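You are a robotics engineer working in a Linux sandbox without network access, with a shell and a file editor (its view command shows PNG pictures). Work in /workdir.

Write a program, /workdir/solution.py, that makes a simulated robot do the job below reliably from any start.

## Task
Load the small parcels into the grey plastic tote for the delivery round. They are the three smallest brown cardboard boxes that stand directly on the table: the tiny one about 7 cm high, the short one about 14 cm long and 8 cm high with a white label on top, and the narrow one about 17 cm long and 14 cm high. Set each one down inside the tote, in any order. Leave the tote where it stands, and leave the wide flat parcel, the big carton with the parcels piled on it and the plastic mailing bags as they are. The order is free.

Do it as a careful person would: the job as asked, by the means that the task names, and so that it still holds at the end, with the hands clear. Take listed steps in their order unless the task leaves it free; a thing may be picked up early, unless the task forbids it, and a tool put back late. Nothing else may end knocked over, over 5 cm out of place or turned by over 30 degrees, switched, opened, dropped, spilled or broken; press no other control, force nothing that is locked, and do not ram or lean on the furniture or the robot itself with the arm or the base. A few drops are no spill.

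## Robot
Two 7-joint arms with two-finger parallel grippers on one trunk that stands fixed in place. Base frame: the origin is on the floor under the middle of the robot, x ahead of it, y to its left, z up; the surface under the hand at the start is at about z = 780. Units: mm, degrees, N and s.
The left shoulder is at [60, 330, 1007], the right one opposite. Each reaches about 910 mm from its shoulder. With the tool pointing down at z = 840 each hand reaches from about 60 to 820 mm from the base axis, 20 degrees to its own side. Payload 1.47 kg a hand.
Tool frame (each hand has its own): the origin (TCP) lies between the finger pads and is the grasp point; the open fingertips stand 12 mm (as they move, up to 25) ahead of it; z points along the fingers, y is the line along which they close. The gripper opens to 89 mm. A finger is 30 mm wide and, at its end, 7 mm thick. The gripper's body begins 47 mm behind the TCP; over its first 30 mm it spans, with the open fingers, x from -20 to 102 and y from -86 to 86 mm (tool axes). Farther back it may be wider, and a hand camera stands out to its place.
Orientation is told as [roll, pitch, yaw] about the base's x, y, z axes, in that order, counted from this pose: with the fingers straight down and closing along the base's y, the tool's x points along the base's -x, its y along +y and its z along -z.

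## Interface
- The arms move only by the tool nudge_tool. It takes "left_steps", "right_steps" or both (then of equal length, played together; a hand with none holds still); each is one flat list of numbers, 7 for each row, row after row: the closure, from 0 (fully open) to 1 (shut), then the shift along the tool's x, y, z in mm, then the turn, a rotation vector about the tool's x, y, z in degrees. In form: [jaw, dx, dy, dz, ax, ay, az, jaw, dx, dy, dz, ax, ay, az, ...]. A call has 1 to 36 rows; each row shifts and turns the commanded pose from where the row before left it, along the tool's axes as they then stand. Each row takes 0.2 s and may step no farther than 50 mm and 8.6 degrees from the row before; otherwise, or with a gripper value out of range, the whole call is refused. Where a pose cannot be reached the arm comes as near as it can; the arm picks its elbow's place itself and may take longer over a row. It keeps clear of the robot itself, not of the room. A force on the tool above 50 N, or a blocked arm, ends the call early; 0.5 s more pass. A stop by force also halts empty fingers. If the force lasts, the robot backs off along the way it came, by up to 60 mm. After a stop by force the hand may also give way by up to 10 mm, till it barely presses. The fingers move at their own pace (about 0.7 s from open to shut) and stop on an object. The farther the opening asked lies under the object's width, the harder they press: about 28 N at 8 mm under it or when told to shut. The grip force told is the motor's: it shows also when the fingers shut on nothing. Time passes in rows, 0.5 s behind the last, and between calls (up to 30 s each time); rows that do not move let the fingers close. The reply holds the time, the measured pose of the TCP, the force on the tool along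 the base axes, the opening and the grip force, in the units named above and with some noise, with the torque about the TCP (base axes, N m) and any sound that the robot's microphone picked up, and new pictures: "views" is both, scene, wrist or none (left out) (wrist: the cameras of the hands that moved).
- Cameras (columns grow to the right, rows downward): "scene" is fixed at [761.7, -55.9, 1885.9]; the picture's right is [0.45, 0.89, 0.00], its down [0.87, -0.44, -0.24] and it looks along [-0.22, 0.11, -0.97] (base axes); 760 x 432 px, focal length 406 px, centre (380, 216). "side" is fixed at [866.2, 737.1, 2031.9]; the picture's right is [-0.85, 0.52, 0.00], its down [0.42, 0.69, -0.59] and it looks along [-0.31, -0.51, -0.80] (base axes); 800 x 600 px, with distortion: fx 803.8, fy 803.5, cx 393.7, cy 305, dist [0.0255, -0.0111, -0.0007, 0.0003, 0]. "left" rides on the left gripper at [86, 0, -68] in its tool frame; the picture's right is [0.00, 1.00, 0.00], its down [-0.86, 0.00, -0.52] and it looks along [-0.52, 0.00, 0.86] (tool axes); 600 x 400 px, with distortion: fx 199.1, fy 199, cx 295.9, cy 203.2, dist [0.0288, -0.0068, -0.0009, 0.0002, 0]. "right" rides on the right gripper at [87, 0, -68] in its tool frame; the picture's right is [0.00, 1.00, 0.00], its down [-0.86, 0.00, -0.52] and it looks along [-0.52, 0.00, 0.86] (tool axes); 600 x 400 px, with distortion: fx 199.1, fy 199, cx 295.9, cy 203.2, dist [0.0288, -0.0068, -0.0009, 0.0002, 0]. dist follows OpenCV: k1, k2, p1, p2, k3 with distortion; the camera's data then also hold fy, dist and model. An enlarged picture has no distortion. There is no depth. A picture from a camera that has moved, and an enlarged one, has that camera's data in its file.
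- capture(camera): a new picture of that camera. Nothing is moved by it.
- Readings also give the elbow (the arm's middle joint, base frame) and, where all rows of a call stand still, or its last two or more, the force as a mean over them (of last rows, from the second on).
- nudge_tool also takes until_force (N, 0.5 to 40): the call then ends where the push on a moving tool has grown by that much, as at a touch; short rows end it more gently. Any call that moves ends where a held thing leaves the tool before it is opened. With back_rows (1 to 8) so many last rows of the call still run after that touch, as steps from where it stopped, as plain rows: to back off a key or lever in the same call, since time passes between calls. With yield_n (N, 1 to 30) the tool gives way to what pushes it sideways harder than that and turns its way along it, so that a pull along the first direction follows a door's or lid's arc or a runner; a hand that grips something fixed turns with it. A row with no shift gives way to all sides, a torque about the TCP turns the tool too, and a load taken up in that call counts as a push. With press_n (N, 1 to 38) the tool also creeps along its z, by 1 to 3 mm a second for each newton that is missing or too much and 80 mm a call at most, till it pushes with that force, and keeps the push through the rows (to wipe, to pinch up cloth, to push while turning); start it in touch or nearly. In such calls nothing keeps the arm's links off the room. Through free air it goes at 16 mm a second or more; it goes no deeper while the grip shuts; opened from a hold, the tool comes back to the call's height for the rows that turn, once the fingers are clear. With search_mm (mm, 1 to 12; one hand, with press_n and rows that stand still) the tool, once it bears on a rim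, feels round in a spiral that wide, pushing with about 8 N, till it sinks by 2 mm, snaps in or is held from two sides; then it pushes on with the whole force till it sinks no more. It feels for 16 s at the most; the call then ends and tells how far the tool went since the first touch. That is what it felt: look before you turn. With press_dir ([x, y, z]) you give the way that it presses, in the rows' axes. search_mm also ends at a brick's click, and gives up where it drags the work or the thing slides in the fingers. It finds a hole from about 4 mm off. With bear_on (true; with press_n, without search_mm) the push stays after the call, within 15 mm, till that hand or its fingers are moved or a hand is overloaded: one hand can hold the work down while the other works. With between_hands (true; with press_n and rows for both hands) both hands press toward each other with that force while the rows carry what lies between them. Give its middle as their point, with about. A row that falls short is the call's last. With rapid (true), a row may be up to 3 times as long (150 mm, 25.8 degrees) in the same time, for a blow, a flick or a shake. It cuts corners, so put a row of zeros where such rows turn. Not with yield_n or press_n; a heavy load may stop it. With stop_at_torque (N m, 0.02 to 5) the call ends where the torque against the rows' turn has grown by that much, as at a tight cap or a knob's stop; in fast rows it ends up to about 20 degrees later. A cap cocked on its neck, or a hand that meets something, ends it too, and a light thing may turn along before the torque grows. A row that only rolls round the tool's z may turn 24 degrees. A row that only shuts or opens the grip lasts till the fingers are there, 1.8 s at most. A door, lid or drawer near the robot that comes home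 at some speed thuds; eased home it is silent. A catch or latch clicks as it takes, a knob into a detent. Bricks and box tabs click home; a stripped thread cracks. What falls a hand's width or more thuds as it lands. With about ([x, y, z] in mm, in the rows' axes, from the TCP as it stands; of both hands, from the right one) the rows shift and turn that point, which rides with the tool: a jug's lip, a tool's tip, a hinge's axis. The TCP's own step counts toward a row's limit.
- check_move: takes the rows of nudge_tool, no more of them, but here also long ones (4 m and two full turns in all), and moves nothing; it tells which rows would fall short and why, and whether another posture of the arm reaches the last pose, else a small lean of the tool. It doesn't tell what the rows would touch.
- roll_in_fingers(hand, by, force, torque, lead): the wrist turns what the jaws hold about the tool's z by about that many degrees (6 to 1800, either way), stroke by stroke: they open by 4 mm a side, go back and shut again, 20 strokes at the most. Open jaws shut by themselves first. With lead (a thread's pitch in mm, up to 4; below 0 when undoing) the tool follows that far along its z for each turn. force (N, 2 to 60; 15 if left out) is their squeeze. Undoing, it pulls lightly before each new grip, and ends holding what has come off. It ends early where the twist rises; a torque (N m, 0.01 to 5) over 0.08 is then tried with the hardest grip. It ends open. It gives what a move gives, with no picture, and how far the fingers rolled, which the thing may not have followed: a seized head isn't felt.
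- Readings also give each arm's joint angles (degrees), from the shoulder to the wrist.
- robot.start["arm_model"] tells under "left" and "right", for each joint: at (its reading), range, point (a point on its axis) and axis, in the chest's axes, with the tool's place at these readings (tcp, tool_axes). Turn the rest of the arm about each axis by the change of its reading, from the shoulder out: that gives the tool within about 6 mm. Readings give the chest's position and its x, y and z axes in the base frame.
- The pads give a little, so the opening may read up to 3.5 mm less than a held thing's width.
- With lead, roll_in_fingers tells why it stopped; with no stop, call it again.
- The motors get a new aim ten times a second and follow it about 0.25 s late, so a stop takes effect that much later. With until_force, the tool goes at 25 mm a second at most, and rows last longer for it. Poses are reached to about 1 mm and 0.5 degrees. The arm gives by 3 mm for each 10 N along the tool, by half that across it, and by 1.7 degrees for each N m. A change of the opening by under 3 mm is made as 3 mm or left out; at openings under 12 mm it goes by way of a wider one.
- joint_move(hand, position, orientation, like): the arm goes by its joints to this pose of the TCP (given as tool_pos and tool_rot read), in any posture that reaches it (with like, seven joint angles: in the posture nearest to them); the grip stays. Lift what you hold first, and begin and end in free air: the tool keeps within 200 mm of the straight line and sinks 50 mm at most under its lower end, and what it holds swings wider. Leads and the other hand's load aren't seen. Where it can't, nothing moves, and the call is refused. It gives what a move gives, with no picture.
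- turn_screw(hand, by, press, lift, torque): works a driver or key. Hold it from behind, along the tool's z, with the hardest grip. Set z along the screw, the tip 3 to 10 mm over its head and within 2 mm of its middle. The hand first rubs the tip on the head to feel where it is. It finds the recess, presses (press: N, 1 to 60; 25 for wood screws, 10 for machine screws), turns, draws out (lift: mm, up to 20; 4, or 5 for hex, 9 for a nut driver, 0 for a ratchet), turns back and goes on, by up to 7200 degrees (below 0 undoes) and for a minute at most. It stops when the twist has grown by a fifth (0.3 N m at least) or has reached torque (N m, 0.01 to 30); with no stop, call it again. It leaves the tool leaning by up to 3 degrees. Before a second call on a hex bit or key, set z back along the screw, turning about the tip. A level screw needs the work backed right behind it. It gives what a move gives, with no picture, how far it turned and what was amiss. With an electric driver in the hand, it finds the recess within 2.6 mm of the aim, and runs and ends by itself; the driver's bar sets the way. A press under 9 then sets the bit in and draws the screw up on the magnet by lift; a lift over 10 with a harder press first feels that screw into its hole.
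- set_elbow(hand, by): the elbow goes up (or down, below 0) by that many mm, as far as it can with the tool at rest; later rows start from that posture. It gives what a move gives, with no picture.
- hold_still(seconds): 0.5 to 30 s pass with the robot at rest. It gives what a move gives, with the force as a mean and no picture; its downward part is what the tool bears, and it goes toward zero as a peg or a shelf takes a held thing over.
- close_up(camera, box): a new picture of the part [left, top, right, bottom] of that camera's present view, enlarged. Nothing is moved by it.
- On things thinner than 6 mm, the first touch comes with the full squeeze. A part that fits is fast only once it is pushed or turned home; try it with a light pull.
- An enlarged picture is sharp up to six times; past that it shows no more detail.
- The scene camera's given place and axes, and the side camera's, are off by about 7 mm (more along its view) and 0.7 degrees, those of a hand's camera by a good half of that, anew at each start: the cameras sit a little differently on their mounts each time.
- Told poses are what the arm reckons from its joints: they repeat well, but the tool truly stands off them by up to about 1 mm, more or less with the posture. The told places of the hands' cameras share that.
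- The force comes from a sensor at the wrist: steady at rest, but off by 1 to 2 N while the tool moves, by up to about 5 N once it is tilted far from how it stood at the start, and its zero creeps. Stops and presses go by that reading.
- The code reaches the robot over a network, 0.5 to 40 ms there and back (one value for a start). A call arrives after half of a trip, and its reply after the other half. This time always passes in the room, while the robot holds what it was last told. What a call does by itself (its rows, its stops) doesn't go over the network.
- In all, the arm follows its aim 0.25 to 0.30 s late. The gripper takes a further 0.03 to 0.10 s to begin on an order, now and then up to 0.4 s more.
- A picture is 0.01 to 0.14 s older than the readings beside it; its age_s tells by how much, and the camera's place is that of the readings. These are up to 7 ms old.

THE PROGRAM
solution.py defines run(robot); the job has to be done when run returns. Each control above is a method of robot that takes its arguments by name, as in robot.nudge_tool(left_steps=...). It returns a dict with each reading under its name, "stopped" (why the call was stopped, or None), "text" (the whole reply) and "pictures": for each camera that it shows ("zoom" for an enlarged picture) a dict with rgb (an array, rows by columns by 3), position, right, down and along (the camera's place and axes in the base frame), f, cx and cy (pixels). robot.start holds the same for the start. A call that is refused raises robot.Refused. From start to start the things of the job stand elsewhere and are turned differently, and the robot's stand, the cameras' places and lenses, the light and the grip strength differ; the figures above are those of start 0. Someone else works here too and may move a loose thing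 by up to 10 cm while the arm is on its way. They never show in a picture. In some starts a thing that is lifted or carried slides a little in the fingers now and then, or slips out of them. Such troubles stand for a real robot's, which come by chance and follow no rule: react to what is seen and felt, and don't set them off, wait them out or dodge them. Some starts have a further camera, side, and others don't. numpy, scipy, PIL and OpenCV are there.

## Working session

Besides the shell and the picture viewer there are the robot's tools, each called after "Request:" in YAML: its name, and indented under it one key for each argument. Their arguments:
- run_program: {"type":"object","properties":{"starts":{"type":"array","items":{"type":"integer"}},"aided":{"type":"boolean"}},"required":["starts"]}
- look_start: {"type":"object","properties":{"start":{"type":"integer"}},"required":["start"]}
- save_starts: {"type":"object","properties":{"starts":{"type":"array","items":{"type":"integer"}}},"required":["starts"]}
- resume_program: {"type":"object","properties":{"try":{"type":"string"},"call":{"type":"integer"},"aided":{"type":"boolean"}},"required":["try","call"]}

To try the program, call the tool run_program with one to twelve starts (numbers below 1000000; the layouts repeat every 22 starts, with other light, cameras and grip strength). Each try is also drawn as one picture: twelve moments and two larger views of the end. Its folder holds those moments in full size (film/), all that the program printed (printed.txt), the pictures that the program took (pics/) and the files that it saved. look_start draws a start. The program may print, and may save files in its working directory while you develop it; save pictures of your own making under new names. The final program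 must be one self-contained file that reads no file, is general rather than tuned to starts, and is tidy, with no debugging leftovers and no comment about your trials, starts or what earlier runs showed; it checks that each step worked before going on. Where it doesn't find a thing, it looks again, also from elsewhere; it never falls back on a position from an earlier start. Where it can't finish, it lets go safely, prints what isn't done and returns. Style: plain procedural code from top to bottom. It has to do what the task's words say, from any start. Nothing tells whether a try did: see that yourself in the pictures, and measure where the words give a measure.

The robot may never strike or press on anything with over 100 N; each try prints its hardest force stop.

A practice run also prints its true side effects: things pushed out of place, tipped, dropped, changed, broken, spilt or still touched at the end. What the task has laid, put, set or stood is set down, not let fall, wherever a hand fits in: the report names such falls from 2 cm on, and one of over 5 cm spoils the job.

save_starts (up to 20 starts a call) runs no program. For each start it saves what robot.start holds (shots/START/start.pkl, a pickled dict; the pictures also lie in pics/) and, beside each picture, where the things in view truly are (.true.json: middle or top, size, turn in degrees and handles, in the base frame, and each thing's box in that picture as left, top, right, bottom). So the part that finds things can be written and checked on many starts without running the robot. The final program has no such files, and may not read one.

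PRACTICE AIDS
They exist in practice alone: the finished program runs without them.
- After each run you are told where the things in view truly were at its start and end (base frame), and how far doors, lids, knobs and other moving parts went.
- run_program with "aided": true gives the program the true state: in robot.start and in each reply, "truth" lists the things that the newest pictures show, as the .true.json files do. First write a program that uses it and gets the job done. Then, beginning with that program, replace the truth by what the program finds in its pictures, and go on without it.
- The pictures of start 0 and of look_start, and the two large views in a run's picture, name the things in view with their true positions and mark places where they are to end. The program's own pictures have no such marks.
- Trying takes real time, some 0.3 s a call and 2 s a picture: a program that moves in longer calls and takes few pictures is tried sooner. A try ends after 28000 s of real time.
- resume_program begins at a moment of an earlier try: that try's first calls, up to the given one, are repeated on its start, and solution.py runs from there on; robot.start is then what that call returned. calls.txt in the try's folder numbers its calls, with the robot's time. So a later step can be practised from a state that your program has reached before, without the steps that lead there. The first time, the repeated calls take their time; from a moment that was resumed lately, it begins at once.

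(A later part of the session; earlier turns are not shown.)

View /workdir/my/a.png

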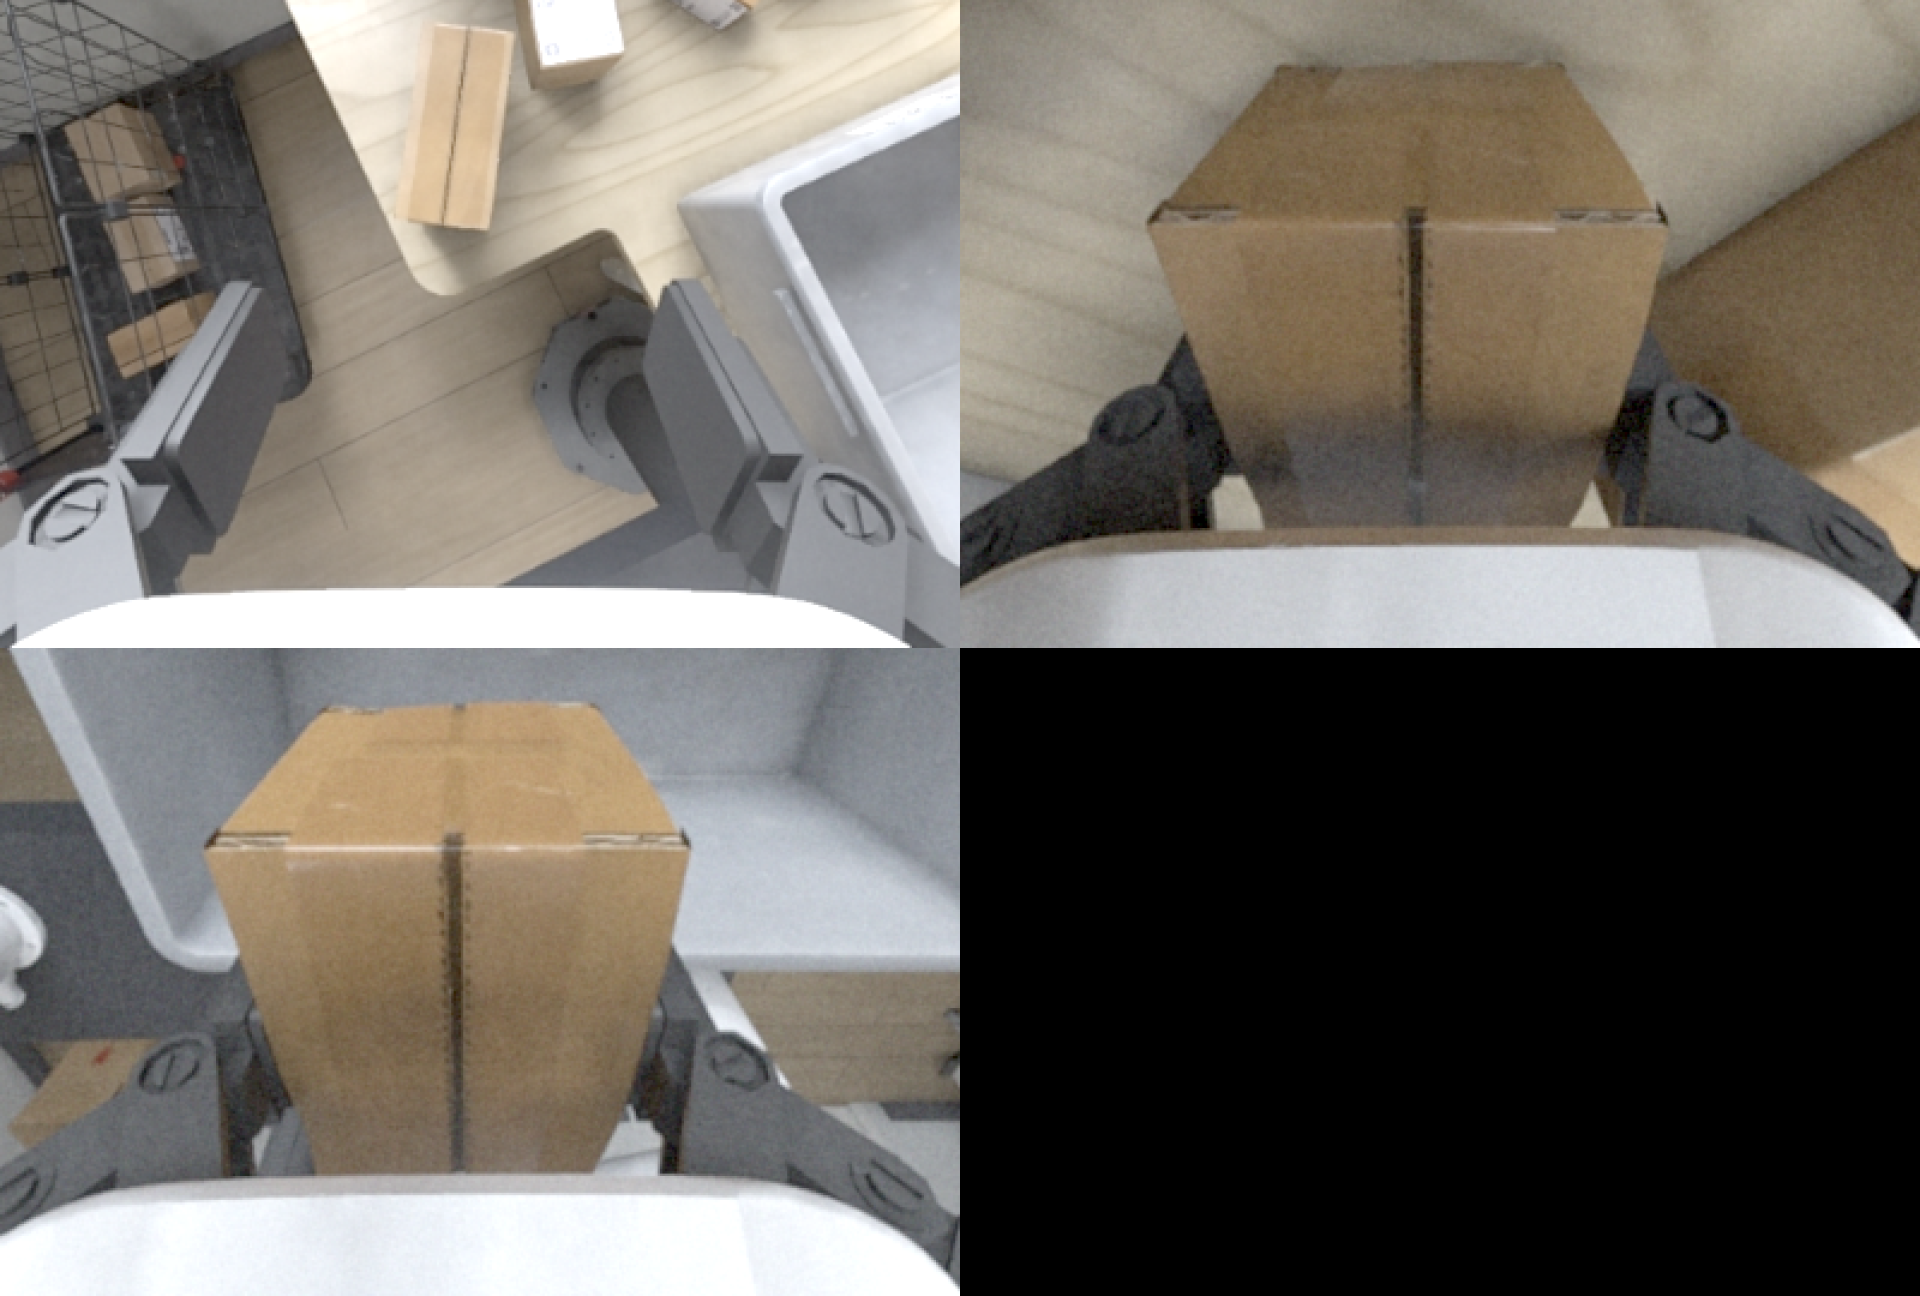

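```bash
cd /workdir && cat build.sh && wc -l src/*.py && cat src/a_head.py src/b_geom.py
```

```text
# usage: build.sh [dev]
cd /workdir; cat src/[a-h]*_*.py > solution.py; [ "$1" = dev ] && cat src/y_dev.py >> solution.py; python -c "import solution" && wc -l solution.py
   37 src/a_head.py
  133 src/b_geom.py
  133 src/c1_see.py
  149 src/c2_find.py
   95 src/d_plan.py
   94 src/e_move.py
  110 src/f_look.py
  156 src/g_work.py
   39 src/y_dev.py
   91 src/z_aided.py
 1037 total
import itertools

import cv2
import numpy as np
from scipy.spatial.transform import Rotation

TABLE_Z = 780.0
TOTE_FLOOR = 4.0
TOTE_SIZE = (400.0, 300.0, 180.0)
TOTE_INSIDE = (365.0, 265.0)
TOTE_RIM = 12.5
PARCELS = {"tiny": (100.0, 68.0, 66.0), "short": (142.0, 83.0, 85.0), "narrow": (168.0, 80.0, 139.0)}
LABEL_SIZE = (130.0, 75.0)
FLAT_SIZE = (206.0, 146.0, 62.0)
CARTON_SIZE = (329.0, 240.0, 233.0)
PILE_HEIGHT = 500.0
TABLE_AREA = ((200.0, 1150.0), (-650.0, 450.0))

EDGE_CONTRAST = 0.03
OVERLAP = 6.0
FOUND = 0.5

FULL_OPENING = 88.7
SHOULDER = {"left": np.array([60.0, 330.0, 1007.0]), "right": np.array([60.0, -330.0, 1007.0])}
WRIST_BACK, WRIST_OFFSET, WRIST_REACH = 247.0, 76.0, 638.0
TRAVEL_Z = 1120.0
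TURN_RADIUS = 600.0
PARK = {"left": (330.0, 500.0, 1200.0, 30.0, 0.0), "right": (330.0, -600.0, 1200.0, -45.0, 0.0)}
LOOKOUTS = {"left": [(560, 170, 1200, -25, 35), (470, 60, 1200, -55, 25)],
            "right": [(560, 60, 1200, 0, 35), (600, -320, 1200, 15, 40), (420, -250, 1200, 0, 25)]}
FURTHER_LOOKOUTS = [(300, -330, 1170, 30, 25), (560, -450, 1170, -20, 30), (640, -150, 1150, 0, 20), (450, -60, 1150, 60, 25)]

GRIP_DEPTH = 36.0
GRIP_FORCE = 9.0
RIM_CLEARANCE = 85.0
TOO_TIGHT = 300.0
ROUNDS = 14


# ---------------------------------------------------------------- geometry
# A box is [x, y, bottom z, yaw, length, width, height]; its length lies along the yaw.
# A pose is [x, y, z, heading, tilt]: the heading is where the hand's camera side faces, and the
# tilt swings the fingertips toward that heading about the line along which the jaws close.

def wrap(angle, period=360.0):
    return (angle + period / 2) % period - period / 2


def turn_xy(xy, yaw):
    c, s = np.cos(np.radians(yaw)), np.sin(np.radians(yaw))
    return np.stack([c * xy[..., 0] - s * xy[..., 1], s * xy[..., 0] + c * xy[..., 1]], -1)


def box_points(box, unit):
    """Base-frame points from coordinates that run -1..1 along and across the box and 0..1 up it."""
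    box = np.asarray(box, float)[..., None, :]
    xy = box[..., :2] + turn_xy(unit[:, :2] * box[..., 4:6] / 2, box[..., 3])
    return np.concatenate([xy, box[..., 2:3] + unit[:, 2:] * box[..., 6:]], -1)


def outline_distance(points, box, size):
    """Signed horizontal distance from points to a rectangle of this size set at the box."""
    d = np.abs(turn_xy(points[..., :2] - box[..., None, :2], -box[..., None, 3])) - np.asarray(size) / 2
    return np.linalg.norm(np.maximum(d, 0), axis=-1) + np.minimum(d.max(-1), 0)


def column_gap(balls, sideways, top):
    """Least gap between balls (x, y, z, radius) and an upright solid with a level top."""
    up = balls[..., 2] - top
    gap = np.hypot(np.maximum(sideways, 0), np.maximum(up, 0)) + np.minimum(np.maximum(sideways, up), 0)
    return (gap - balls[..., 3]).min(-1)


def box_gap(balls, box):
    sideways = outline_distance(balls, box, box[..., None, 4:6])
    return column_gap(balls, sideways, box[..., None, 2] + box[..., None, 6])


def tote_gap(balls, tote):
    sideways = np.maximum(outline_distance(balls, tote, tote[4:6]), -outline_distance(balls, tote, TOTE_INSIDE))
    return column_gap(balls, sideways, tote[2] + tote[6])


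def others(world, *names):
    return {name: box for name, box in world.items() if name not in names}


def bulk(name, box):
    """The room that a thing takes up: the carton counts with its pile."""
    return np.append(box[:6], PILE_HEIGHT) if name == "carton" else box


def fixed_gap(world, balls):
    """Least gap between balls and any of these things."""
    gaps = [tote_gap(balls, box) if name == "tote" else box_gap(balls, bulk(name, box)) for name, box in world.items()]
    return np.min(gaps + [np.full(balls.shape[:-2], np.inf)], axis=0)


def in_tote(box, tote):
    return outline_distance(box[None, :3], tote, TOTE_INSIDE)[0] < 0


def aligned(box, like):
    """The box with its yaw told the same way round as another's."""
    return np.array([*box[:3], like[3] + wrap(box[3] - like[3], 180), *box[4:]])


def displacement(box, before):
    """How far the corner that has moved most has moved."""
    corners = np.array(list(itertools.product((-1, 1), (-1, 1), (0,))))
    return np.linalg.norm(box_points(aligned(box, before), corners) - box_points(before, corners), axis=1).max()


def around(box, radius):
    return [(middle - radius, middle + radius) for middle in box[:2]]


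def tool_axes(pose):
    """Rotation matrices whose columns are the tool's x, y and z."""
    h, t = np.radians(pose[..., 3]), np.radians(pose[..., 4])
    x = np.stack([np.cos(h) * np.cos(t), np.sin(h) * np.cos(t), np.sin(t)], -1)
    z = np.stack([np.cos(h) * np.sin(t), np.sin(h) * np.sin(t), -np.cos(t)], -1)
    return np.stack([x, np.cross(z, x), z], -1)


def wrist_place(hand, position, axis):
    """Where the wrist joint lies for a tool along this axis, with its offset turned to the shoulder."""
    back = position - WRIST_BACK * axis
    inward = SHOULDER[hand] - back
    inward -= axis * np.sum(inward * axis, -1, keepdims=True)
    return back + WRIST_OFFSET * inward / np.linalg.norm(inward, axis=-1, keepdims=True)


def stretch(hand, position, axis):
    """How far the wrist would lie beyond comfortable reach (below 0: within it)."""
    return np.linalg.norm(wrist_place(hand, position, axis) - SHOULDER[hand], axis=-1) - WRIST_REACH


def bearing(hand, pose):
    return np.degrees(np.arctan2(pose[..., 1] - SHOULDER[hand][1], pose[..., 0] - SHOULDER[hand][0]))


def twist(hand, pose):
    """The heading counted from the middle of the last joint's range."""
    return wrap(pose[..., 3] - bearing(hand, pose))


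def hand_balls(hand, pose, opening):
    """Balls (x, y, z, radius) that cover the fingers, the palm, the camera, the wrist and the forearm."""
    finger = [(x, y, z, r) for x in (-11, 11) for y, z, r in ((4, 12, 4), (7, -2, 7), (7, -18, 7), (11, -34, 10))]
    finger += [(0, 21, -52, 13), (0, 30, -70, 13), (0, 15, -86, 11)]
    balls = [(x, side * (opening / 2 + y), z, r) for x, y, z, r in finger for side in (-1, 1)]
    balls += [(x, y, z, 17) for x in (-17, 17) for y in (-39, 0, 39) for z in (-66, -95, -125)]
    balls += [(-42, -10, -102, 18), (-42, 10, -102, 18), (86, 0, -68, 19), (66, 0, -92, 9), (48, 0, -112, 9)]
    balls += [(0, 0, z, 50) for z in (-165, -200, -240)]
    balls = np.array(balls, float)
    axes = tool_axes(pose)
    centres = pose[..., None, :3] + balls[:, :3] @ np.swapaxes(axes, -1, -2)
    wrist = wrist_place(hand, pose[..., :3], axes[..., 2])[..., None, :]
    forearm = wrist + np.array([[0.0], [0.12], [0.25]]) * (SHOULDER[hand] + [0, 0, 200] - wrist)
    centres = np.concatenate([centres, forearm], -2)
    radii = np.broadcast_to(np.append(balls[:, 3], [50] * 3), centres.shape[:-1])
    return np.concatenate([centres, radii[..., None]], -1)


def parcel_balls(box):
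    """Points over the foot of a parcel, as balls without radius."""
    ring = [(u, v, 0.1) for u in np.linspace(-1, 1, 7) for v in (-1, 0, 1)]
    points = box_points(box, np.array(ring))
    return np.concatenate([points, np.zeros_like(points[..., :1])], -1)
```

```bash
cd /workdir && cat src/c1_see.py src/c2_find.py
```

```text
# ---------------------------------------------------------------- pictures

def project(view, points):
    """Pixels and depths of base-frame points."""
    local = (points - view["position"]) @ view["axes"].T
    return view["centre"] + view["focal"] * local[..., :2] / np.maximum(local[..., 2:], 1), local[..., 2]


def sample(image, pixels):
    """Values of an image at pixels of any shape; zero outside it."""
    rows = pixels.reshape(len(pixels), -1, 2).astype(np.float32)
    return cv2.remap(image, rows, None, cv2.INTER_LINEAR).reshape(pixels.shape[:-1] + image.shape[2:])


def blur(image, sigma):
    return cv2.GaussianBlur(image, (0, 0), sigma)


def tones(rgb):
    """Log brightness and two log colour ratios."""
    red, green, blue = np.moveaxis(np.log(rgb + 3), -1, 0)
    return np.dstack([green, red - green, green - blue])


def edge_field(rgb):
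    """Thin edges as vectors at twice their normal's angle, with a length that saturates at 1."""
    smooth = tones(blur(rgb, 1.0) + 4) * np.float32([1, 3, 2])
    dy, dx = np.gradient(smooth, axis=(0, 1))
    field = np.dstack([(dx * dx - dy * dy).sum(-1), (2 * dx * dy).sum(-1)])
    power = np.linalg.norm(field, axis=-1) + 1e-9
    ridge = (power / cv2.dilate(power, np.ones((3, 3)))) ** 3
    return field * (ridge / (power + EDGE_CONTRAST ** 2))[..., None]


def materials(rgb, table):
    """How much each pixel looks like a parcel (cardboard or label) and like grey plastic, given the table's tones."""
    light, red, yellow = np.moveaxis(tones(blur(rgb, 1.2)) - table, -1, 0)
    card = np.minimum((red - 0.3 * yellow - 0.03) / 0.015, (yellow - red + 0.15) / 0.05)
    neutral = np.minimum((-0.1 - yellow) / 0.05, (0.1 - np.abs(red + 0.11)) / 0.03)
    label, plastic = np.minimum(neutral, light / 0.15), np.minimum(neutral, 0.5 + (light - blur(light, 8)) / 0.2)
    maps = {"parcel": np.maximum(card, label), "card": card, "plastic": plastic}
    maps = {name: np.float32(np.clip(image, -1, 1)) for name, image in maps.items()}
    slopes = {name + " slope": 3 * np.dstack(np.gradient(blur(image, 2.4))[::-1]) for name, image in maps.items()}
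    return maps | slopes


def table_tones(view):
    """The commonest tones among the pixels that show the middle of the table."""
    points = np.dstack(np.meshgrid(np.arange(520, 950, 6), np.arange(-500, 250, 6), [TABLE_Z]))
    pixels, depth = project(view, points)
    shown = sample(tones(blur(view["rgb"], 1.2)), pixels)[in_view(view, pixels, depth)]
    shown = shown[(shown[:, 2] > 0.07) & (shown[:, 2] > 1.1 * shown[:, 1] - 0.03)]
    alike = np.linalg.norm(shown[::10, None, 1:] - shown[:, 1:], axis=-1) < 0.03
    return np.median(shown[alike[alike.sum(1).argmax()]], axis=0)


def view_from(picture):
    """An undistorted picture with its camera and its edges, thin and widened."""
    focal, centre = np.array([picture["f"], picture.get("fy", picture["f"])]), np.array([picture["cx"], picture["cy"]])
    lens = np.array([[focal[0], 0, centre[0]], [0, focal[1], centre[1]], [0, 0, 1]])
    rgb = np.asarray(picture["rgb"], np.float32)
    distortion = np.array(picture.get("dist", np.zeros(5)), float)
    warp, _ = cv2.initUndistortRectifyMap(lens, distortion, None, lens, rgb.shape[1::-1], cv2.CV_32FC2)
    rgb = cv2.remap(rgb, warp, None, cv2.INTER_LINEAR, borderMode=cv2.BORDER_REPLICATE)
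    clear = sample(np.pad(np.full(np.subtract(rgb.shape[:2], 8), 5000, np.float32), 4), warp)
    thin = edge_field(rgb)
    wide = 4 * blur(thin, 2.5)
    wide /= np.maximum(np.linalg.norm(wide, axis=-1, keepdims=True), 1)
    return {"position": np.array(picture["position"], float), "focal": focal, "centre": centre, "rgb": rgb,
            "axes": np.array([picture["right"], picture["down"], picture["along"]], float),
            "thin": 1.2 * blur(thin, 0.8), "wide": wide, "clear": clear}


def edge_match(view, lines, width, material=None, sides=None):
    """For each piece of these polylines: how well an edge lies on it, with the material on its inner side,
    and the length of it that is seen."""
    pixels, depth = project(view, lines)
    middle, depth = (pixels[..., 1:, :] + pixels[..., :-1, :]) / 2, np.minimum(depth[..., 1:], depth[..., :-1])
    du, dv = np.moveaxis(np.diff(pixels, axis=-2), -1, 0)
    square = du * du + dv * dv + 1e-9
    field = sample(view[width], middle)
    match = (field[..., 0] * (dv * dv - du * du) - 2 * field[..., 1] * du * dv) / square
    if material:
        slope, inward = sample(view[material + " slope"], middle), middle.mean((1, 2), keepdims=True) - middle
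        side = sides[:, None] * np.sign(inward[..., 0] * dv - inward[..., 1] * du)
        match = match + 0.5 * side * (slope[..., 0] * dv - slope[..., 1] * du) / np.sqrt(square)
    return match, np.sqrt(square) * depth / view["focal"][0] * in_view(view, middle, depth)


def in_view(view, pixels, depth):
    return (depth > 20) & (depth < sample(view["clear"], pixels) + 5)


def polylines(segments, pieces):
    segments = np.array(segments, float)
    return np.linspace(segments[:, 0], segments[:, 1], pieces + 1, axis=1)


def climb(score, starts, unit, steps):
    """Raise a score by moving each start along the rows of unit, in ever finer steps."""
    moves = np.array(list(itertools.product((0, -1, 1), repeat=len(unit)))) @ unit
    for step in steps:
        for _ in range(6):
            tried = starts[:, None] + step * moves
            scores = score(tried.reshape(-1, tried.shape[-1])).reshape(tried.shape[:2])
            starts = tried[np.arange(len(tried)), scores.argmax(1)]
            if not scores.argmax(1).any():
                break
    return starts, scores.max(1)


def mount_error(views):
    """How far the hand's camera sits from its told place (tool axes), judged by the wide open fingers."""
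    y = FULL_OPENING / 2
    outline = np.array([[(-14, y, -25), (-14, y, -7)], [(-14, y, -7), (-14, y, 11)], [(-13, y, 11.5), (12, y, 11.5)],
                        [(14, y + 2.5, 12), (14, y + 7, 12)], [(14, y + 8, 10), (14, y + 8, -2)],
                        [(14, y + 10, -6), (14, y + 10, -24)]])
    lines = polylines(np.concatenate([outline, outline * [1, -1, 1]]), 8)

    def score(errors, width):
        total = 0
        for view in views:
            match, weight = edge_match(view, (lines - errors[:, None, None]) @ view["tool"][1].T + view["tool"][0], width)
            total = total + (match * weight).sum((1, 2))
        return total

    grid = np.array(list(itertools.product(range(-12, 13, 2), repeat=3)), float)
    errors = grid[np.argsort(-score(grid, "wide"))[:8]]
    errors, _ = climb(lambda e: score(e, "wide"), errors, np.eye(3), (1.5, 0.7))
    errors, scores = climb(lambda e: score(e, "thin"), errors, np.eye(3), (0.5, 0.25, 0.1))
    return errors[scores.argmax()]


# ---------------------------------------------------------------- finding boxes

def hide_hand(view, opening):
    """Mark the part of a hand's picture that its own palm and fingers cover."""
    half = opening / 2
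    finger = np.array([(x, y, z) for x in (-16, 16) for y, z in ((half - 1, 15), (half + 10, 15), (half - 4, -45),
                                                                 (half + 38, -48))])
    palm = np.array([(x, y, z) for y in (-60, 60) for x, z in ((-30, -50), (39, -50), (39, -70), (-30, -70))])
    for part in (finger, finger * [1, -1, 1], palm):
        pixels, _ = project(view, view["tool"][0] + part @ view["tool"][1].T)
        cv2.fillConvexPoly(view["clear"], cv2.convexHull(np.round(pixels).astype(np.int32)), 0)


def solids(world):
    """The world as plain boxes: the tote as its four walls, the carton with its pile."""
    boxes = [bulk(name, box) for name, box in others(world, "tote").items()]
    for axis, side in itertools.product((0, 1), (-1, 1) if "tote" in world else ()):
        wall = world["tote"].copy()
        wall[:2] += turn_xy(np.eye(2)[axis] * side * (wall[4 + axis] - TOTE_RIM) / 2, wall[3])
        wall[4 + axis] = TOTE_RIM
        boxes.append(wall)
    return boxes


def behind(view, world):
    """The view with everything hidden that lies behind these things."""
    height, width = view["clear"].shape
    pixels = np.dstack(np.meshgrid(np.arange(1, width, 3), np.arange(1, height, 3)))
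    rays = (pixels - view["centre"]) / view["focal"] @ view["axes"][:2] + view["axes"][2]
    depth = np.full(rays.shape[:2], np.inf, np.float32)
    for box in solids(world):
        local = np.dstack([turn_xy(rays, -box[3]), rays[..., 2]]) + 1e-9
        middle = np.append(turn_xy(box[:2] - view["position"][:2], -box[3]), box[2] + box[6] / 2 - view["position"][2])
        reach = np.abs(box[4:] / 2 / local)
        enter, leave = (middle / local - reach).max(-1), (middle / local + reach).min(-1)
        depth = np.where((enter < leave) & (enter > 0), np.minimum(depth, enter), depth).astype(np.float32)
    depth = cv2.erode(cv2.resize(depth, (width, height), interpolation=cv2.INTER_NEAREST), np.ones((7, 7)))
    return dict(view, clear=np.minimum(view["clear"], depth))


def material_of(name):
    return {"tote": "plastic", "carton": "card"}.get(name, "parcel")


def rectangle(u, v):
    corners = [(u, v, 1), (-u, v, 1), (-u, -v, 1), (u, -v, 1)]
    return list(zip(corners, corners[1:] + corners[:1]))


def shape_of(name, size):
    """A thing's edges and colour spots in box coordinates, each with the faces from which it can be seen
    and with a sign: 1 where the thing's material lies on or within it, -1 where it must not."""
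    if name == "tote":
        edges = rectangle(*(1 - 3 / size[:2])) + rectangle(*(1 - 2 * TOTE_RIM / size[:2]))
        spots = polylines(rectangle(*(1 - (TOTE_RIM + 1) / size[:2])), 8)[:, 1:].reshape(-1, 3)
        return polylines(edges, 10), np.array([[0, 0, 1]]), np.repeat([1, -1], 4), spots, np.array([[0, 0, 1]]), 1
    shrink = 1 - 4 / size
    corners = list(itertools.product((-1, 1), repeat=3))
    edges = [(a, b) for a, b in itertools.combinations(corners, 2) if np.dot(a, b) == 1]
    faces = [np.add(a, b) // 2 for a, b in edges]
    if tuple(size) == PARCELS.get(name):
        marks = rectangle(*(LABEL_SIZE / size[:2] / shrink[:2])) if name == "short" else rectangle(0.9, 2 / size[1])[::2]
        edges, faces = edges + marks, faces + [(0, 0, 1)] * len(marks)
    normals = np.repeat(np.array([(0, 0, 1), (1, 0, 0), (-1, 0, 0), (0, 1, 0), (0, -1, 0)]), 9, axis=0)
    spots = np.array([np.insert(pair, np.abs(normal).argmax(), normal.sum())
                      for normal in normals[::9] for pair in itertools.product((-0.75, 0.0, 0.75), repeat=2)])
    low = spots[:, 2] < 0
    beside = spots[low] + 0.3 * normals[low] - [0, 0, 0.25]
    signs = np.repeat([1, -1], [len(spots), len(beside)])
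    spots, normals = np.concatenate([spots, beside]), np.concatenate([normals, normals[low]])
    lines, spots = [(points * shrink + [0, 0, 1]) / [1, 1, 2] for points in (polylines(edges, 6), spots)]
    return lines, np.array(faces), np.ones(len(lines)), spots, normals, signs


def likeness(views, name, shape, boxes, width):
    """How well each box agrees with the edges and the colours of the views; about 1 at best."""
    if len(boxes) > 2000:
        return np.concatenate([likeness(views, name, shape, part, width) for part in np.array_split(boxes, 2)])
    lines, line_faces, line_signs, spots, spot_faces, spot_signs = shape
    lines = box_points(boxes, lines.reshape(-1, 3)).reshape((-1,) + lines.shape)
    spots = box_points(boxes, spots)
    edge, edge_weight, colour, colour_weight = 0, boxes[:, 4] * len(views) / 2, 0, 2 * len(views)
    for view in views:
        eye = view["position"] - boxes[:, :3] - boxes[:, 6:] * [0, 0, 0.5]
        eye = np.column_stack([turn_xy(eye, -boxes[:, 3]), eye[:, 2]])[:, None] / boxes[:, None, 4:] * 2
        match, weight = edge_match(view, lines, width, material_of(name), line_signs)
        weight *= ((eye * line_faces).max(-1) > 1.05)[..., None]
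        edge, edge_weight = edge + (match * weight).sum((1, 2)), edge_weight + weight.sum((1, 2))
        pixels, depth = project(view, spots)
        weight = np.clip(((eye * spot_faces).sum(-1) - 1) / np.linalg.norm(eye, axis=-1) * 2, 0, 1)
        weight = weight * in_view(view, pixels, depth)
        match = sample(view[material_of(name)], pixels) * spot_signs
        colour, colour_weight = colour + (match * weight).sum(1), colour_weight + weight.sum(1)
    return edge / edge_weight + 0.3 * colour / colour_weight


def best_fit(views, name, world, boxes, spacing):
    """Settle the likeliest few of these boxes onto the edges near them; the best one and its likeness."""
    shape = shape_of(name, boxes[0, 4:])
    unit = np.eye(7)[[0, 1, 3]] * [1, 1, 1, np.degrees(2 / boxes[0, 4]), 1, 1, 1]
    boxes = boxes[np.argsort(-likeness(views, name, shape, boxes, "wide"))]
    starts = []
    while len(boxes) and len(starts) < 8:
        starts.append(boxes[0])
        apart = np.abs(boxes[:, :2] - boxes[0, :2]).max(1) > 1.5 * spacing
        boxes = boxes[apart | (np.abs(wrap(boxes[:, 3] - boxes[0, 3], 180)) > 20)]
    boxes, _ = climb(lambda b: likeness(views, name, shape, b, "wide"), np.array(starts), unit, (spacing / 2, spacing / 4))
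    boxes, scores = climb(lambda b: likeness(views, name, shape, b, "thin"), boxes, unit, (3, 1.2, 0.5, 0.2))
    if name != "tote":
        scores -= np.clip(-fixed_gap(world, parcel_balls(boxes)) - OVERLAP, 0, 20) / 40
    return boxes[scores.argmax()], scores.max()


def track(views, name, world):
    """The best fit of a known thing close to where it was last seen, and its likeness."""
    box = world[name]
    turn = np.degrees(2 / box[4])
    shifts = [(x, y, 0, a * turn, 0, 0, 0) for x, y, a in itertools.product(range(-12, 13, 3), repeat=3) if abs(a) < 7]
    rest = others(world, name)
    return best_fit([behind(view, rest) for view in views], name, rest, box + shifts, 3.0)


def search(views, name, size, world, area):
    """The likeliest place in the area for a thing of this size that keeps clear of the known things."""
    views = [behind(view, world) for view in views]
    step = 6 + size[0] / 35
    places = np.array(list(itertools.product(*[np.arange(low, high, step) for low, high in area], [TABLE_Z])))
    room = np.full(len(places), np.inf)
    for other, box in world.items() if name != "tote" else ():
        gap = outline_distance(places, box, box[4:6])
        if other == "tote":
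            inside = -outline_distance(places, box, TOTE_INSIDE)
            places[inside > 0, 2] += TOTE_FLOOR
            gap = np.maximum(gap, inside)
        room = np.minimum(room, gap)
    core = np.array([(u, v, w) for u, v in ((0, 0), (1, 0), (-1, 0), (0, 1), (0, -1)) for w in (0.1, 1)])
    core *= (0.35 * size[1], 0.35 * size[1], size[2])
    votes, seen = 0, 0
    for view in views:
        pixels, depth = project(view, places + core[:, None])
        visible = in_view(view, pixels, depth)
        votes = votes + (visible * sample(view[material_of(name)], pixels)).sum(0)
        seen = seen + visible.sum(0)
    places = places[(votes > (-0.4 if name == "tote" else 0.2) * seen) & (room > size[1] / 2 - 20)]
    yaws = np.arange(0, 180, np.degrees(2 * step / size[0]))
    boxes = np.array([[*place, yaw, *size] for place in places for yaw in yaws])
    return best_fit(views, name, world, boxes, step) if len(boxes) else (None, 0.0)
```

```bash
cd /workdir && cat src/d_plan.py src/e_move.py src/f_look.py
```

```text
# ---------------------------------------------------------------- planning

def opening_for(box):
    return min(FULL_OPENING, box[5] + 14)


def grasp_pose(box, grip):
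    """The pose for a grip [flip, tilt, setback]; the setback is toward the end that the hand leans over."""
    flip, tilt, setback = grip
    heading = box[..., 3] + flip
    xy = box[..., :2] + turn_xy(np.array([-setback, 0.0]), heading)
    z = box[..., 2] + box[..., 6] - (GRIP_DEPTH - 0.45 * tilt)
    return np.concatenate([xy, np.stack([z, heading, np.full_like(z, tilt)], -1)], -1)


def crowding(gap):
    """A cost that is small for a roomy gap and steep for a tight one."""
    return np.exp(np.minimum((12 - gap) / 4, 12))


def reach_cost(hand, pose, rise):
    """Cost of a pose that must be held from this far above all the way down."""
    axis = tool_axes(pose)[..., 2]
    over = np.maximum(stretch(hand, pose[..., :3], axis), stretch(hand, pose[..., :3] + [0, 0, rise], axis))
    return crowding(12 - 2 * over) * np.where(over > 8, 1e3, 0.3) + crowding(162 - np.abs(twist(hand, pose)))


def grips_for(world, name, moving):
    """The cheapest grip for each hand and each way round, as (cost, hand, grip)."""
    box = world[name]
    grips = []
    for hand, flip in itertools.product(SHOULDER, (0, 180)):
        choices = [(flip, tilt, share * box[4]) for tilt in range(0, 45, 5) for share in (-0.2, -0.1, 0, 0.1, 0.2)]
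        poses = np.array([grasp_pose(box, grip) for grip in choices])
        balls = hand_balls(hand, poses, opening_for(box))
        cost = crowding(fixed_gap(others(world, *moving), balls)) + reach_cost(hand, poses, 65)
        cost += [tilt / 15 + (setback / 18) ** 2 for _, tilt, setback in choices]
        crowded = cost + sum(crowding(box_gap(balls, world[other])) for other in moving if other != name)
        grips += [(cost[i], hand, choices[i]) for i in {int(np.argmin(cost)), int(np.argmin(crowded))}]
    least = min(cost for cost, _, _ in grips)
    return [grip for grip in grips if grip[0] < 2 * least + 10]


def moves_for(world, name, moving, grips):
    """Candidate ways of putting one parcel into the tote, with the cost of each on its own."""
    box, tote = world[name], world["tote"]
    cells = np.array(list(itertools.product(range(-132, 133, 12), range(-84, 85, 12), (0, 90, 180, 270))), float)
    spots = np.tile(box, (len(cells), 1))
    spots[:, :2] = tote[:2] + turn_xy(cells[:, :2], tote[3])
    spots[:, 2] = TABLE_Z + TOTE_FLOOR
    spots[:, 3] = tote[3] + cells[:, 2]
    spots = spots[tote_gap(parcel_balls(spots), tote) > 6]
    moves = []
    for grip_cost, hand, grip in grips:
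        poses = grasp_pose(spots, grip)
        balls = np.concatenate([hand_balls(hand, poses, opening_for(box)), parcel_balls(spots)], -2)
        costs = grip_cost + crowding(fixed_gap(others(world, *moving), balls)) + reach_cost(hand, poses, 150)
        pick = grasp_pose(box, grip)
        costs += np.abs(twist(hand, poses) - twist(hand, pick)) / 300
        pick_balls = hand_balls(hand, pick, opening_for(box))
        blocked = {other: crowding(box_gap(pick_balls, world[other])) for other in moving if other != name}
        moves += [{"name": name, "hand": hand, "grip": grip, "spot": spot, "balls": b, "cost": c, "blocked": blocked}
                  for spot, b, c in zip(spots, balls, costs)]
    least = min(move["cost"] for move in moves)
    return [move for move in moves if move["cost"] < 2 * least + 20]


def best_move(world, moving, first=None, grips=None):
    """The first move of the roomiest way to load all of these parcels, and that way's cost."""
    moves = {name: moves_for(world, name, moving, grips if grips and name == first else grips_for(world, name, moving))
             for name in moving}
    spots = {name: np.array([m["spot"] for m in moves[name]]) for name in moving}
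    balls = {name: np.array([m["balls"] for m in moves[name]], np.float32) for name in moving}
    random = np.random.default_rng(0)
    best = (np.inf, None)
    for order in itertools.permutations(moving):
        if first not in (None, order[0]):
            continue
        own = [np.array([m["cost"] + sum(m["blocked"][later] for later in order[k + 1:]) for m in moves[name]])
               for k, name in enumerate(order)]

        def total(chosen):
            cost = sum(own[k][chosen[k]] for k in range(len(order)))
            for i, k in itertools.combinations(range(len(order)), 2):
                cost = cost + crowding(box_gap(balls[order[k]][chosen[k]], spots[order[i]][chosen[i]]))
            return cost

        drawn = np.array([random.integers(len(costs), size=3000) for costs in own])
        for chosen in drawn.T[np.argsort(total(drawn))[:3]].tolist():
            for k in list(range(len(order))) * 2:
                chosen[k] = int(np.argmin(total(chosen[:k] + [np.arange(len(own[k]))] + chosen[k + 1:])))
            best = min(best, (float(total(chosen)), moves[order[0]][chosen[0]]), key=lambda pair: pair[0])
    return best[1], best[0]


# ---------------------------------------------------------------- motion

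def tool_frame(reading, hand):
    angles = Rotation.from_euler("xyz", reading[hand + "_tool_rot"], degrees=True)
    return np.array(reading[hand + "_tool_pos"], float), angles.as_matrix() @ np.diag([-1.0, 1.0, -1.0])


def present_pose(reading, hand):
    position, axes = tool_frame(reading, hand)
    heading = np.degrees(np.arctan2(axes[0, 1], -axes[1, 1]))
    return np.append(position, [heading, np.degrees(np.arcsin(axes[2, 0]))])


def reachable_axes(hand, pose):
    """The pose's axes, leaned away from the shoulder as little as it takes to be within reach."""
    axes = tool_axes(pose)
    hinge = np.append(turn_xy(np.array([0.0, -1.0]), bearing(hand, pose)), 0)
    leaned = Rotation.from_rotvec(np.arange(0, 40, 0.5)[:, None] * hinge, degrees=True).as_matrix() @ axes
    over = stretch(hand, pose[:3], leaned[:, :, 2])
    return leaned[np.argmin(np.maximum(over, 8))]


def path_rows(reading, hand, poses, jaw, step):
    """Rows that lead through the poses without turning the last joint through its end stop."""
    position, axes = tool_frame(reading, hand)
    here = present_pose(reading, hand)
    joint = reading[hand + "_joint angles"][6] * (1 if hand == "left" else -1)
    here[3] = bearing(hand, here) + joint + wrap(twist(hand, here) - joint)
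    rows = []
    for pose in poses:
        there = np.array(pose, float)
        there[3] = bearing(hand, there) + twist(hand, there)
        count = int(np.ceil(max(np.linalg.norm((there - here)[:3]) / step, np.linalg.norm((there - here)[3:]) / 8, 1)))
        for between in np.linspace(here, there, count + 1)[1:]:
            goal = reachable_axes(hand, between)
            turn = Rotation.from_matrix(axes.T @ goal).as_rotvec(degrees=True)
            parts = int(np.linalg.norm(turn) // 8.5) + 1
            for part in range(parts):
                rows.append([jaw, *(axes.T @ (between[:3] - position) / parts), *(turn / parts)])
                axes = axes @ Rotation.from_rotvec(turn / parts, degrees=True).as_matrix()
            position = between[:3]
        here = there
    return rows


def play(state, hand, rows, **options):
    """Run rows, in as many calls as it takes; False if a call was stopped."""
    for i in range(0, len(rows), 36):
        steps = {hand + "_steps": [float(value) for row in rows[i:i + 36] for value in row]}
        state["reading"] = state["robot"].nudge_tool(**steps, **options)
        if state["reading"]["stopped"]:
            return False
    return True


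def move(state, hand, *poses, step=45.0, **options):
    rows = path_rows(state["reading"], hand, poses, state["jaw"][hand], step)
    return play(state, hand, rows + [[state["jaw"][hand], 0, 0, 0, 0, 0, 0]] * 3, **options)


def set_jaws(state, hand, opening):
    jaw = float(np.clip(1 - opening / FULL_OPENING, 0, 1))
    if jaw != state["jaw"][hand]:
        state["jaw"][hand] = jaw
        play(state, hand, [[jaw, 0, 0, 0, 0, 0, 0]] * 3)


def at_height(pose, z):
    return np.array([pose[0], pose[1], z, pose[3], pose[4]], float)


def drawn_in(hand, pose):
    """The pose pulled toward the shoulder, to where the hand has room to turn."""
    out = pose[:2] - SHOULDER[hand][:2]
    return np.append(SHOULDER[hand][:2] + out * min(1.0, TURN_RADIUS / np.linalg.norm(out)), pose[2:])


def travel(state, hand, pose, height=TRAVEL_Z, **options):
    """Go to a pose by way of the free air above everything on the table."""
    here = present_pose(state["reading"], hand)
    up, over = at_height(here, max(height, here[2])), at_height(pose, max(height, pose[2]))
    way = [up, drawn_in(hand, up), drawn_in(hand, over), over, np.array(pose, float)]
    return move(state, hand, *[b for a, b in zip([here] + way, way) if np.abs(b - a).max() > 0.1], **options)


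def park(state, hand):
    if np.linalg.norm(present_pose(state["reading"], hand)[:3] - PARK[hand][:3]) > 20:
        travel(state, hand, PARK[hand])


def make_room_for(state, hand):
    park(state, "left" if hand == "right" else "right")


# ---------------------------------------------------------------- looking

def photograph(state, camera):
    return view_from(state["robot"].capture(camera=camera)["pictures"][camera])


def hand_photograph(state, hand):
    reading = state["reading"]
    return dict(photograph(state, hand), tool=tool_frame(reading, hand), opening=reading[hand + "_width"])


def hand_view(state, hand, view):
    """A hand's picture with its camera's place corrected, the hand itself masked and the materials told apart."""
    error, table = state["cameras"][hand]
    view["position"] = view["position"] + view["tool"][1] @ error
    hide_hand(view, view["opening"])
    return view | materials(view["rgb"], table)


def look(state, hand):
    return hand_view(state, hand, hand_photograph(state, hand))


def look_from(state, hand, poses):
    """Views from these poses; a hand's first ones also calibrate its camera."""
    make_room_for(state, hand)
    set_jaws(state, hand, FULL_OPENING)
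    views = []
    for pose in poses:
        travel(state, hand, pose)
        views.append(hand_photograph(state, hand))
    if hand not in state["cameras"]:
        state["cameras"][hand] = mount_error(views), table_tones(views[0])
    return [hand_view(state, hand, view) for view in views]


def calibrate_scene(state, view, tote):
    """Note the shift that makes the scene camera agree with the hands' cameras about the tote."""
    table = table_tones(view)
    seen, score = search([view | materials(view["rgb"], table)], "tote", TOTE_SIZE, {}, around(tote, 40))
    if score > FOUND:
        state["cameras"]["scene"] = np.append(tote[:2] - seen[:2], 0), table


def scene_views(state):
    if "scene" not in state["cameras"]:
        return []
    shift, table = state["cameras"]["scene"]
    view = photograph(state, "scene")
    return [dict(view, position=view["position"] + shift) | materials(view["rgb"], table)]


def find_parcel(state, views, name, world):
    """Look for a parcel where it is likeliest first, then anywhere and lying on any of its faces."""
    size = PARCELS[name]
    sizes = [(*sorted(size[:k] + size[k + 1:], reverse=True), size[k]) for k in (2, 1, 0)]
    searches = [(TABLE_AREA, sizes)]
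    if name in state["loaded"]:
        searches.insert(0, (around(world["tote"], 220), [state["loaded"][name]]))
    elif name not in state["slipped"]:
        searches.insert(0, (TABLE_AREA, sizes[:1]))
    for area, shapes in searches:
        box, score = max((search(views, name, shape, world, area) for shape in shapes), key=lambda fit: fit[1])
        if score > FOUND:
            break
    return box, score


def find_things(state, views):
    """Everything that the views show, the large things first so that the small ones are not mistaken for them."""
    world = {}
    for name, size in (("tote", TOTE_SIZE), ("flat", FLAT_SIZE), ("carton", CARTON_SIZE)):
        box, score = search(views, name, size, world, TABLE_AREA)
        if score < (FOUND if name == "tote" else 0.8 * FOUND):
            return {}
        world[name] = box
    for name in sorted(PARCELS, key=lambda name: (name in state["loaded"], PARCELS[name]), reverse=True):
        box, score = find_parcel(state, views, name, world)
        if score > FOUND:
            world[name] = box
    return world


def survey(state):
    """Find everything afresh, with further views if a parcel is missing."""
    views = look_from(state, "left", LOOKOUTS["left"])
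    park(state, "left")
    scene = photograph(state, "scene")
    views += look_from(state, "right", LOOKOUTS["right"])
    world = find_things(state, views)
    if not set(PARCELS) <= set(world):
        world = find_things(state, views[-2:] + look_from(state, "right", FURTHER_LOOKOUTS)) or world
    if world and "scene" not in state["cameras"]:
        calibrate_scene(state, scene, world["tote"])
    return world


def tote_has_moved(state, world, hand, held):
    """Check the tote from above the place where a held parcel is to go; if it has moved, so has its load."""
    before = world["tote"]
    tote, score = search([look(state, hand)] + scene_views(state), "tote", TOTE_SIZE, {"held": held}, around(before, 125))
    if score < FOUND or displacement(tote, before) < 15:
        return False
    world["tote"] = tote = aligned(tote, before)
    for name in state["loaded"].keys() & world.keys():
        world[name][:2] = tote[:2] + turn_xy(world[name][:2] - before[:2], tote[3] - before[3])
        world[name][3] += tote[3] - before[3]
    return True
```

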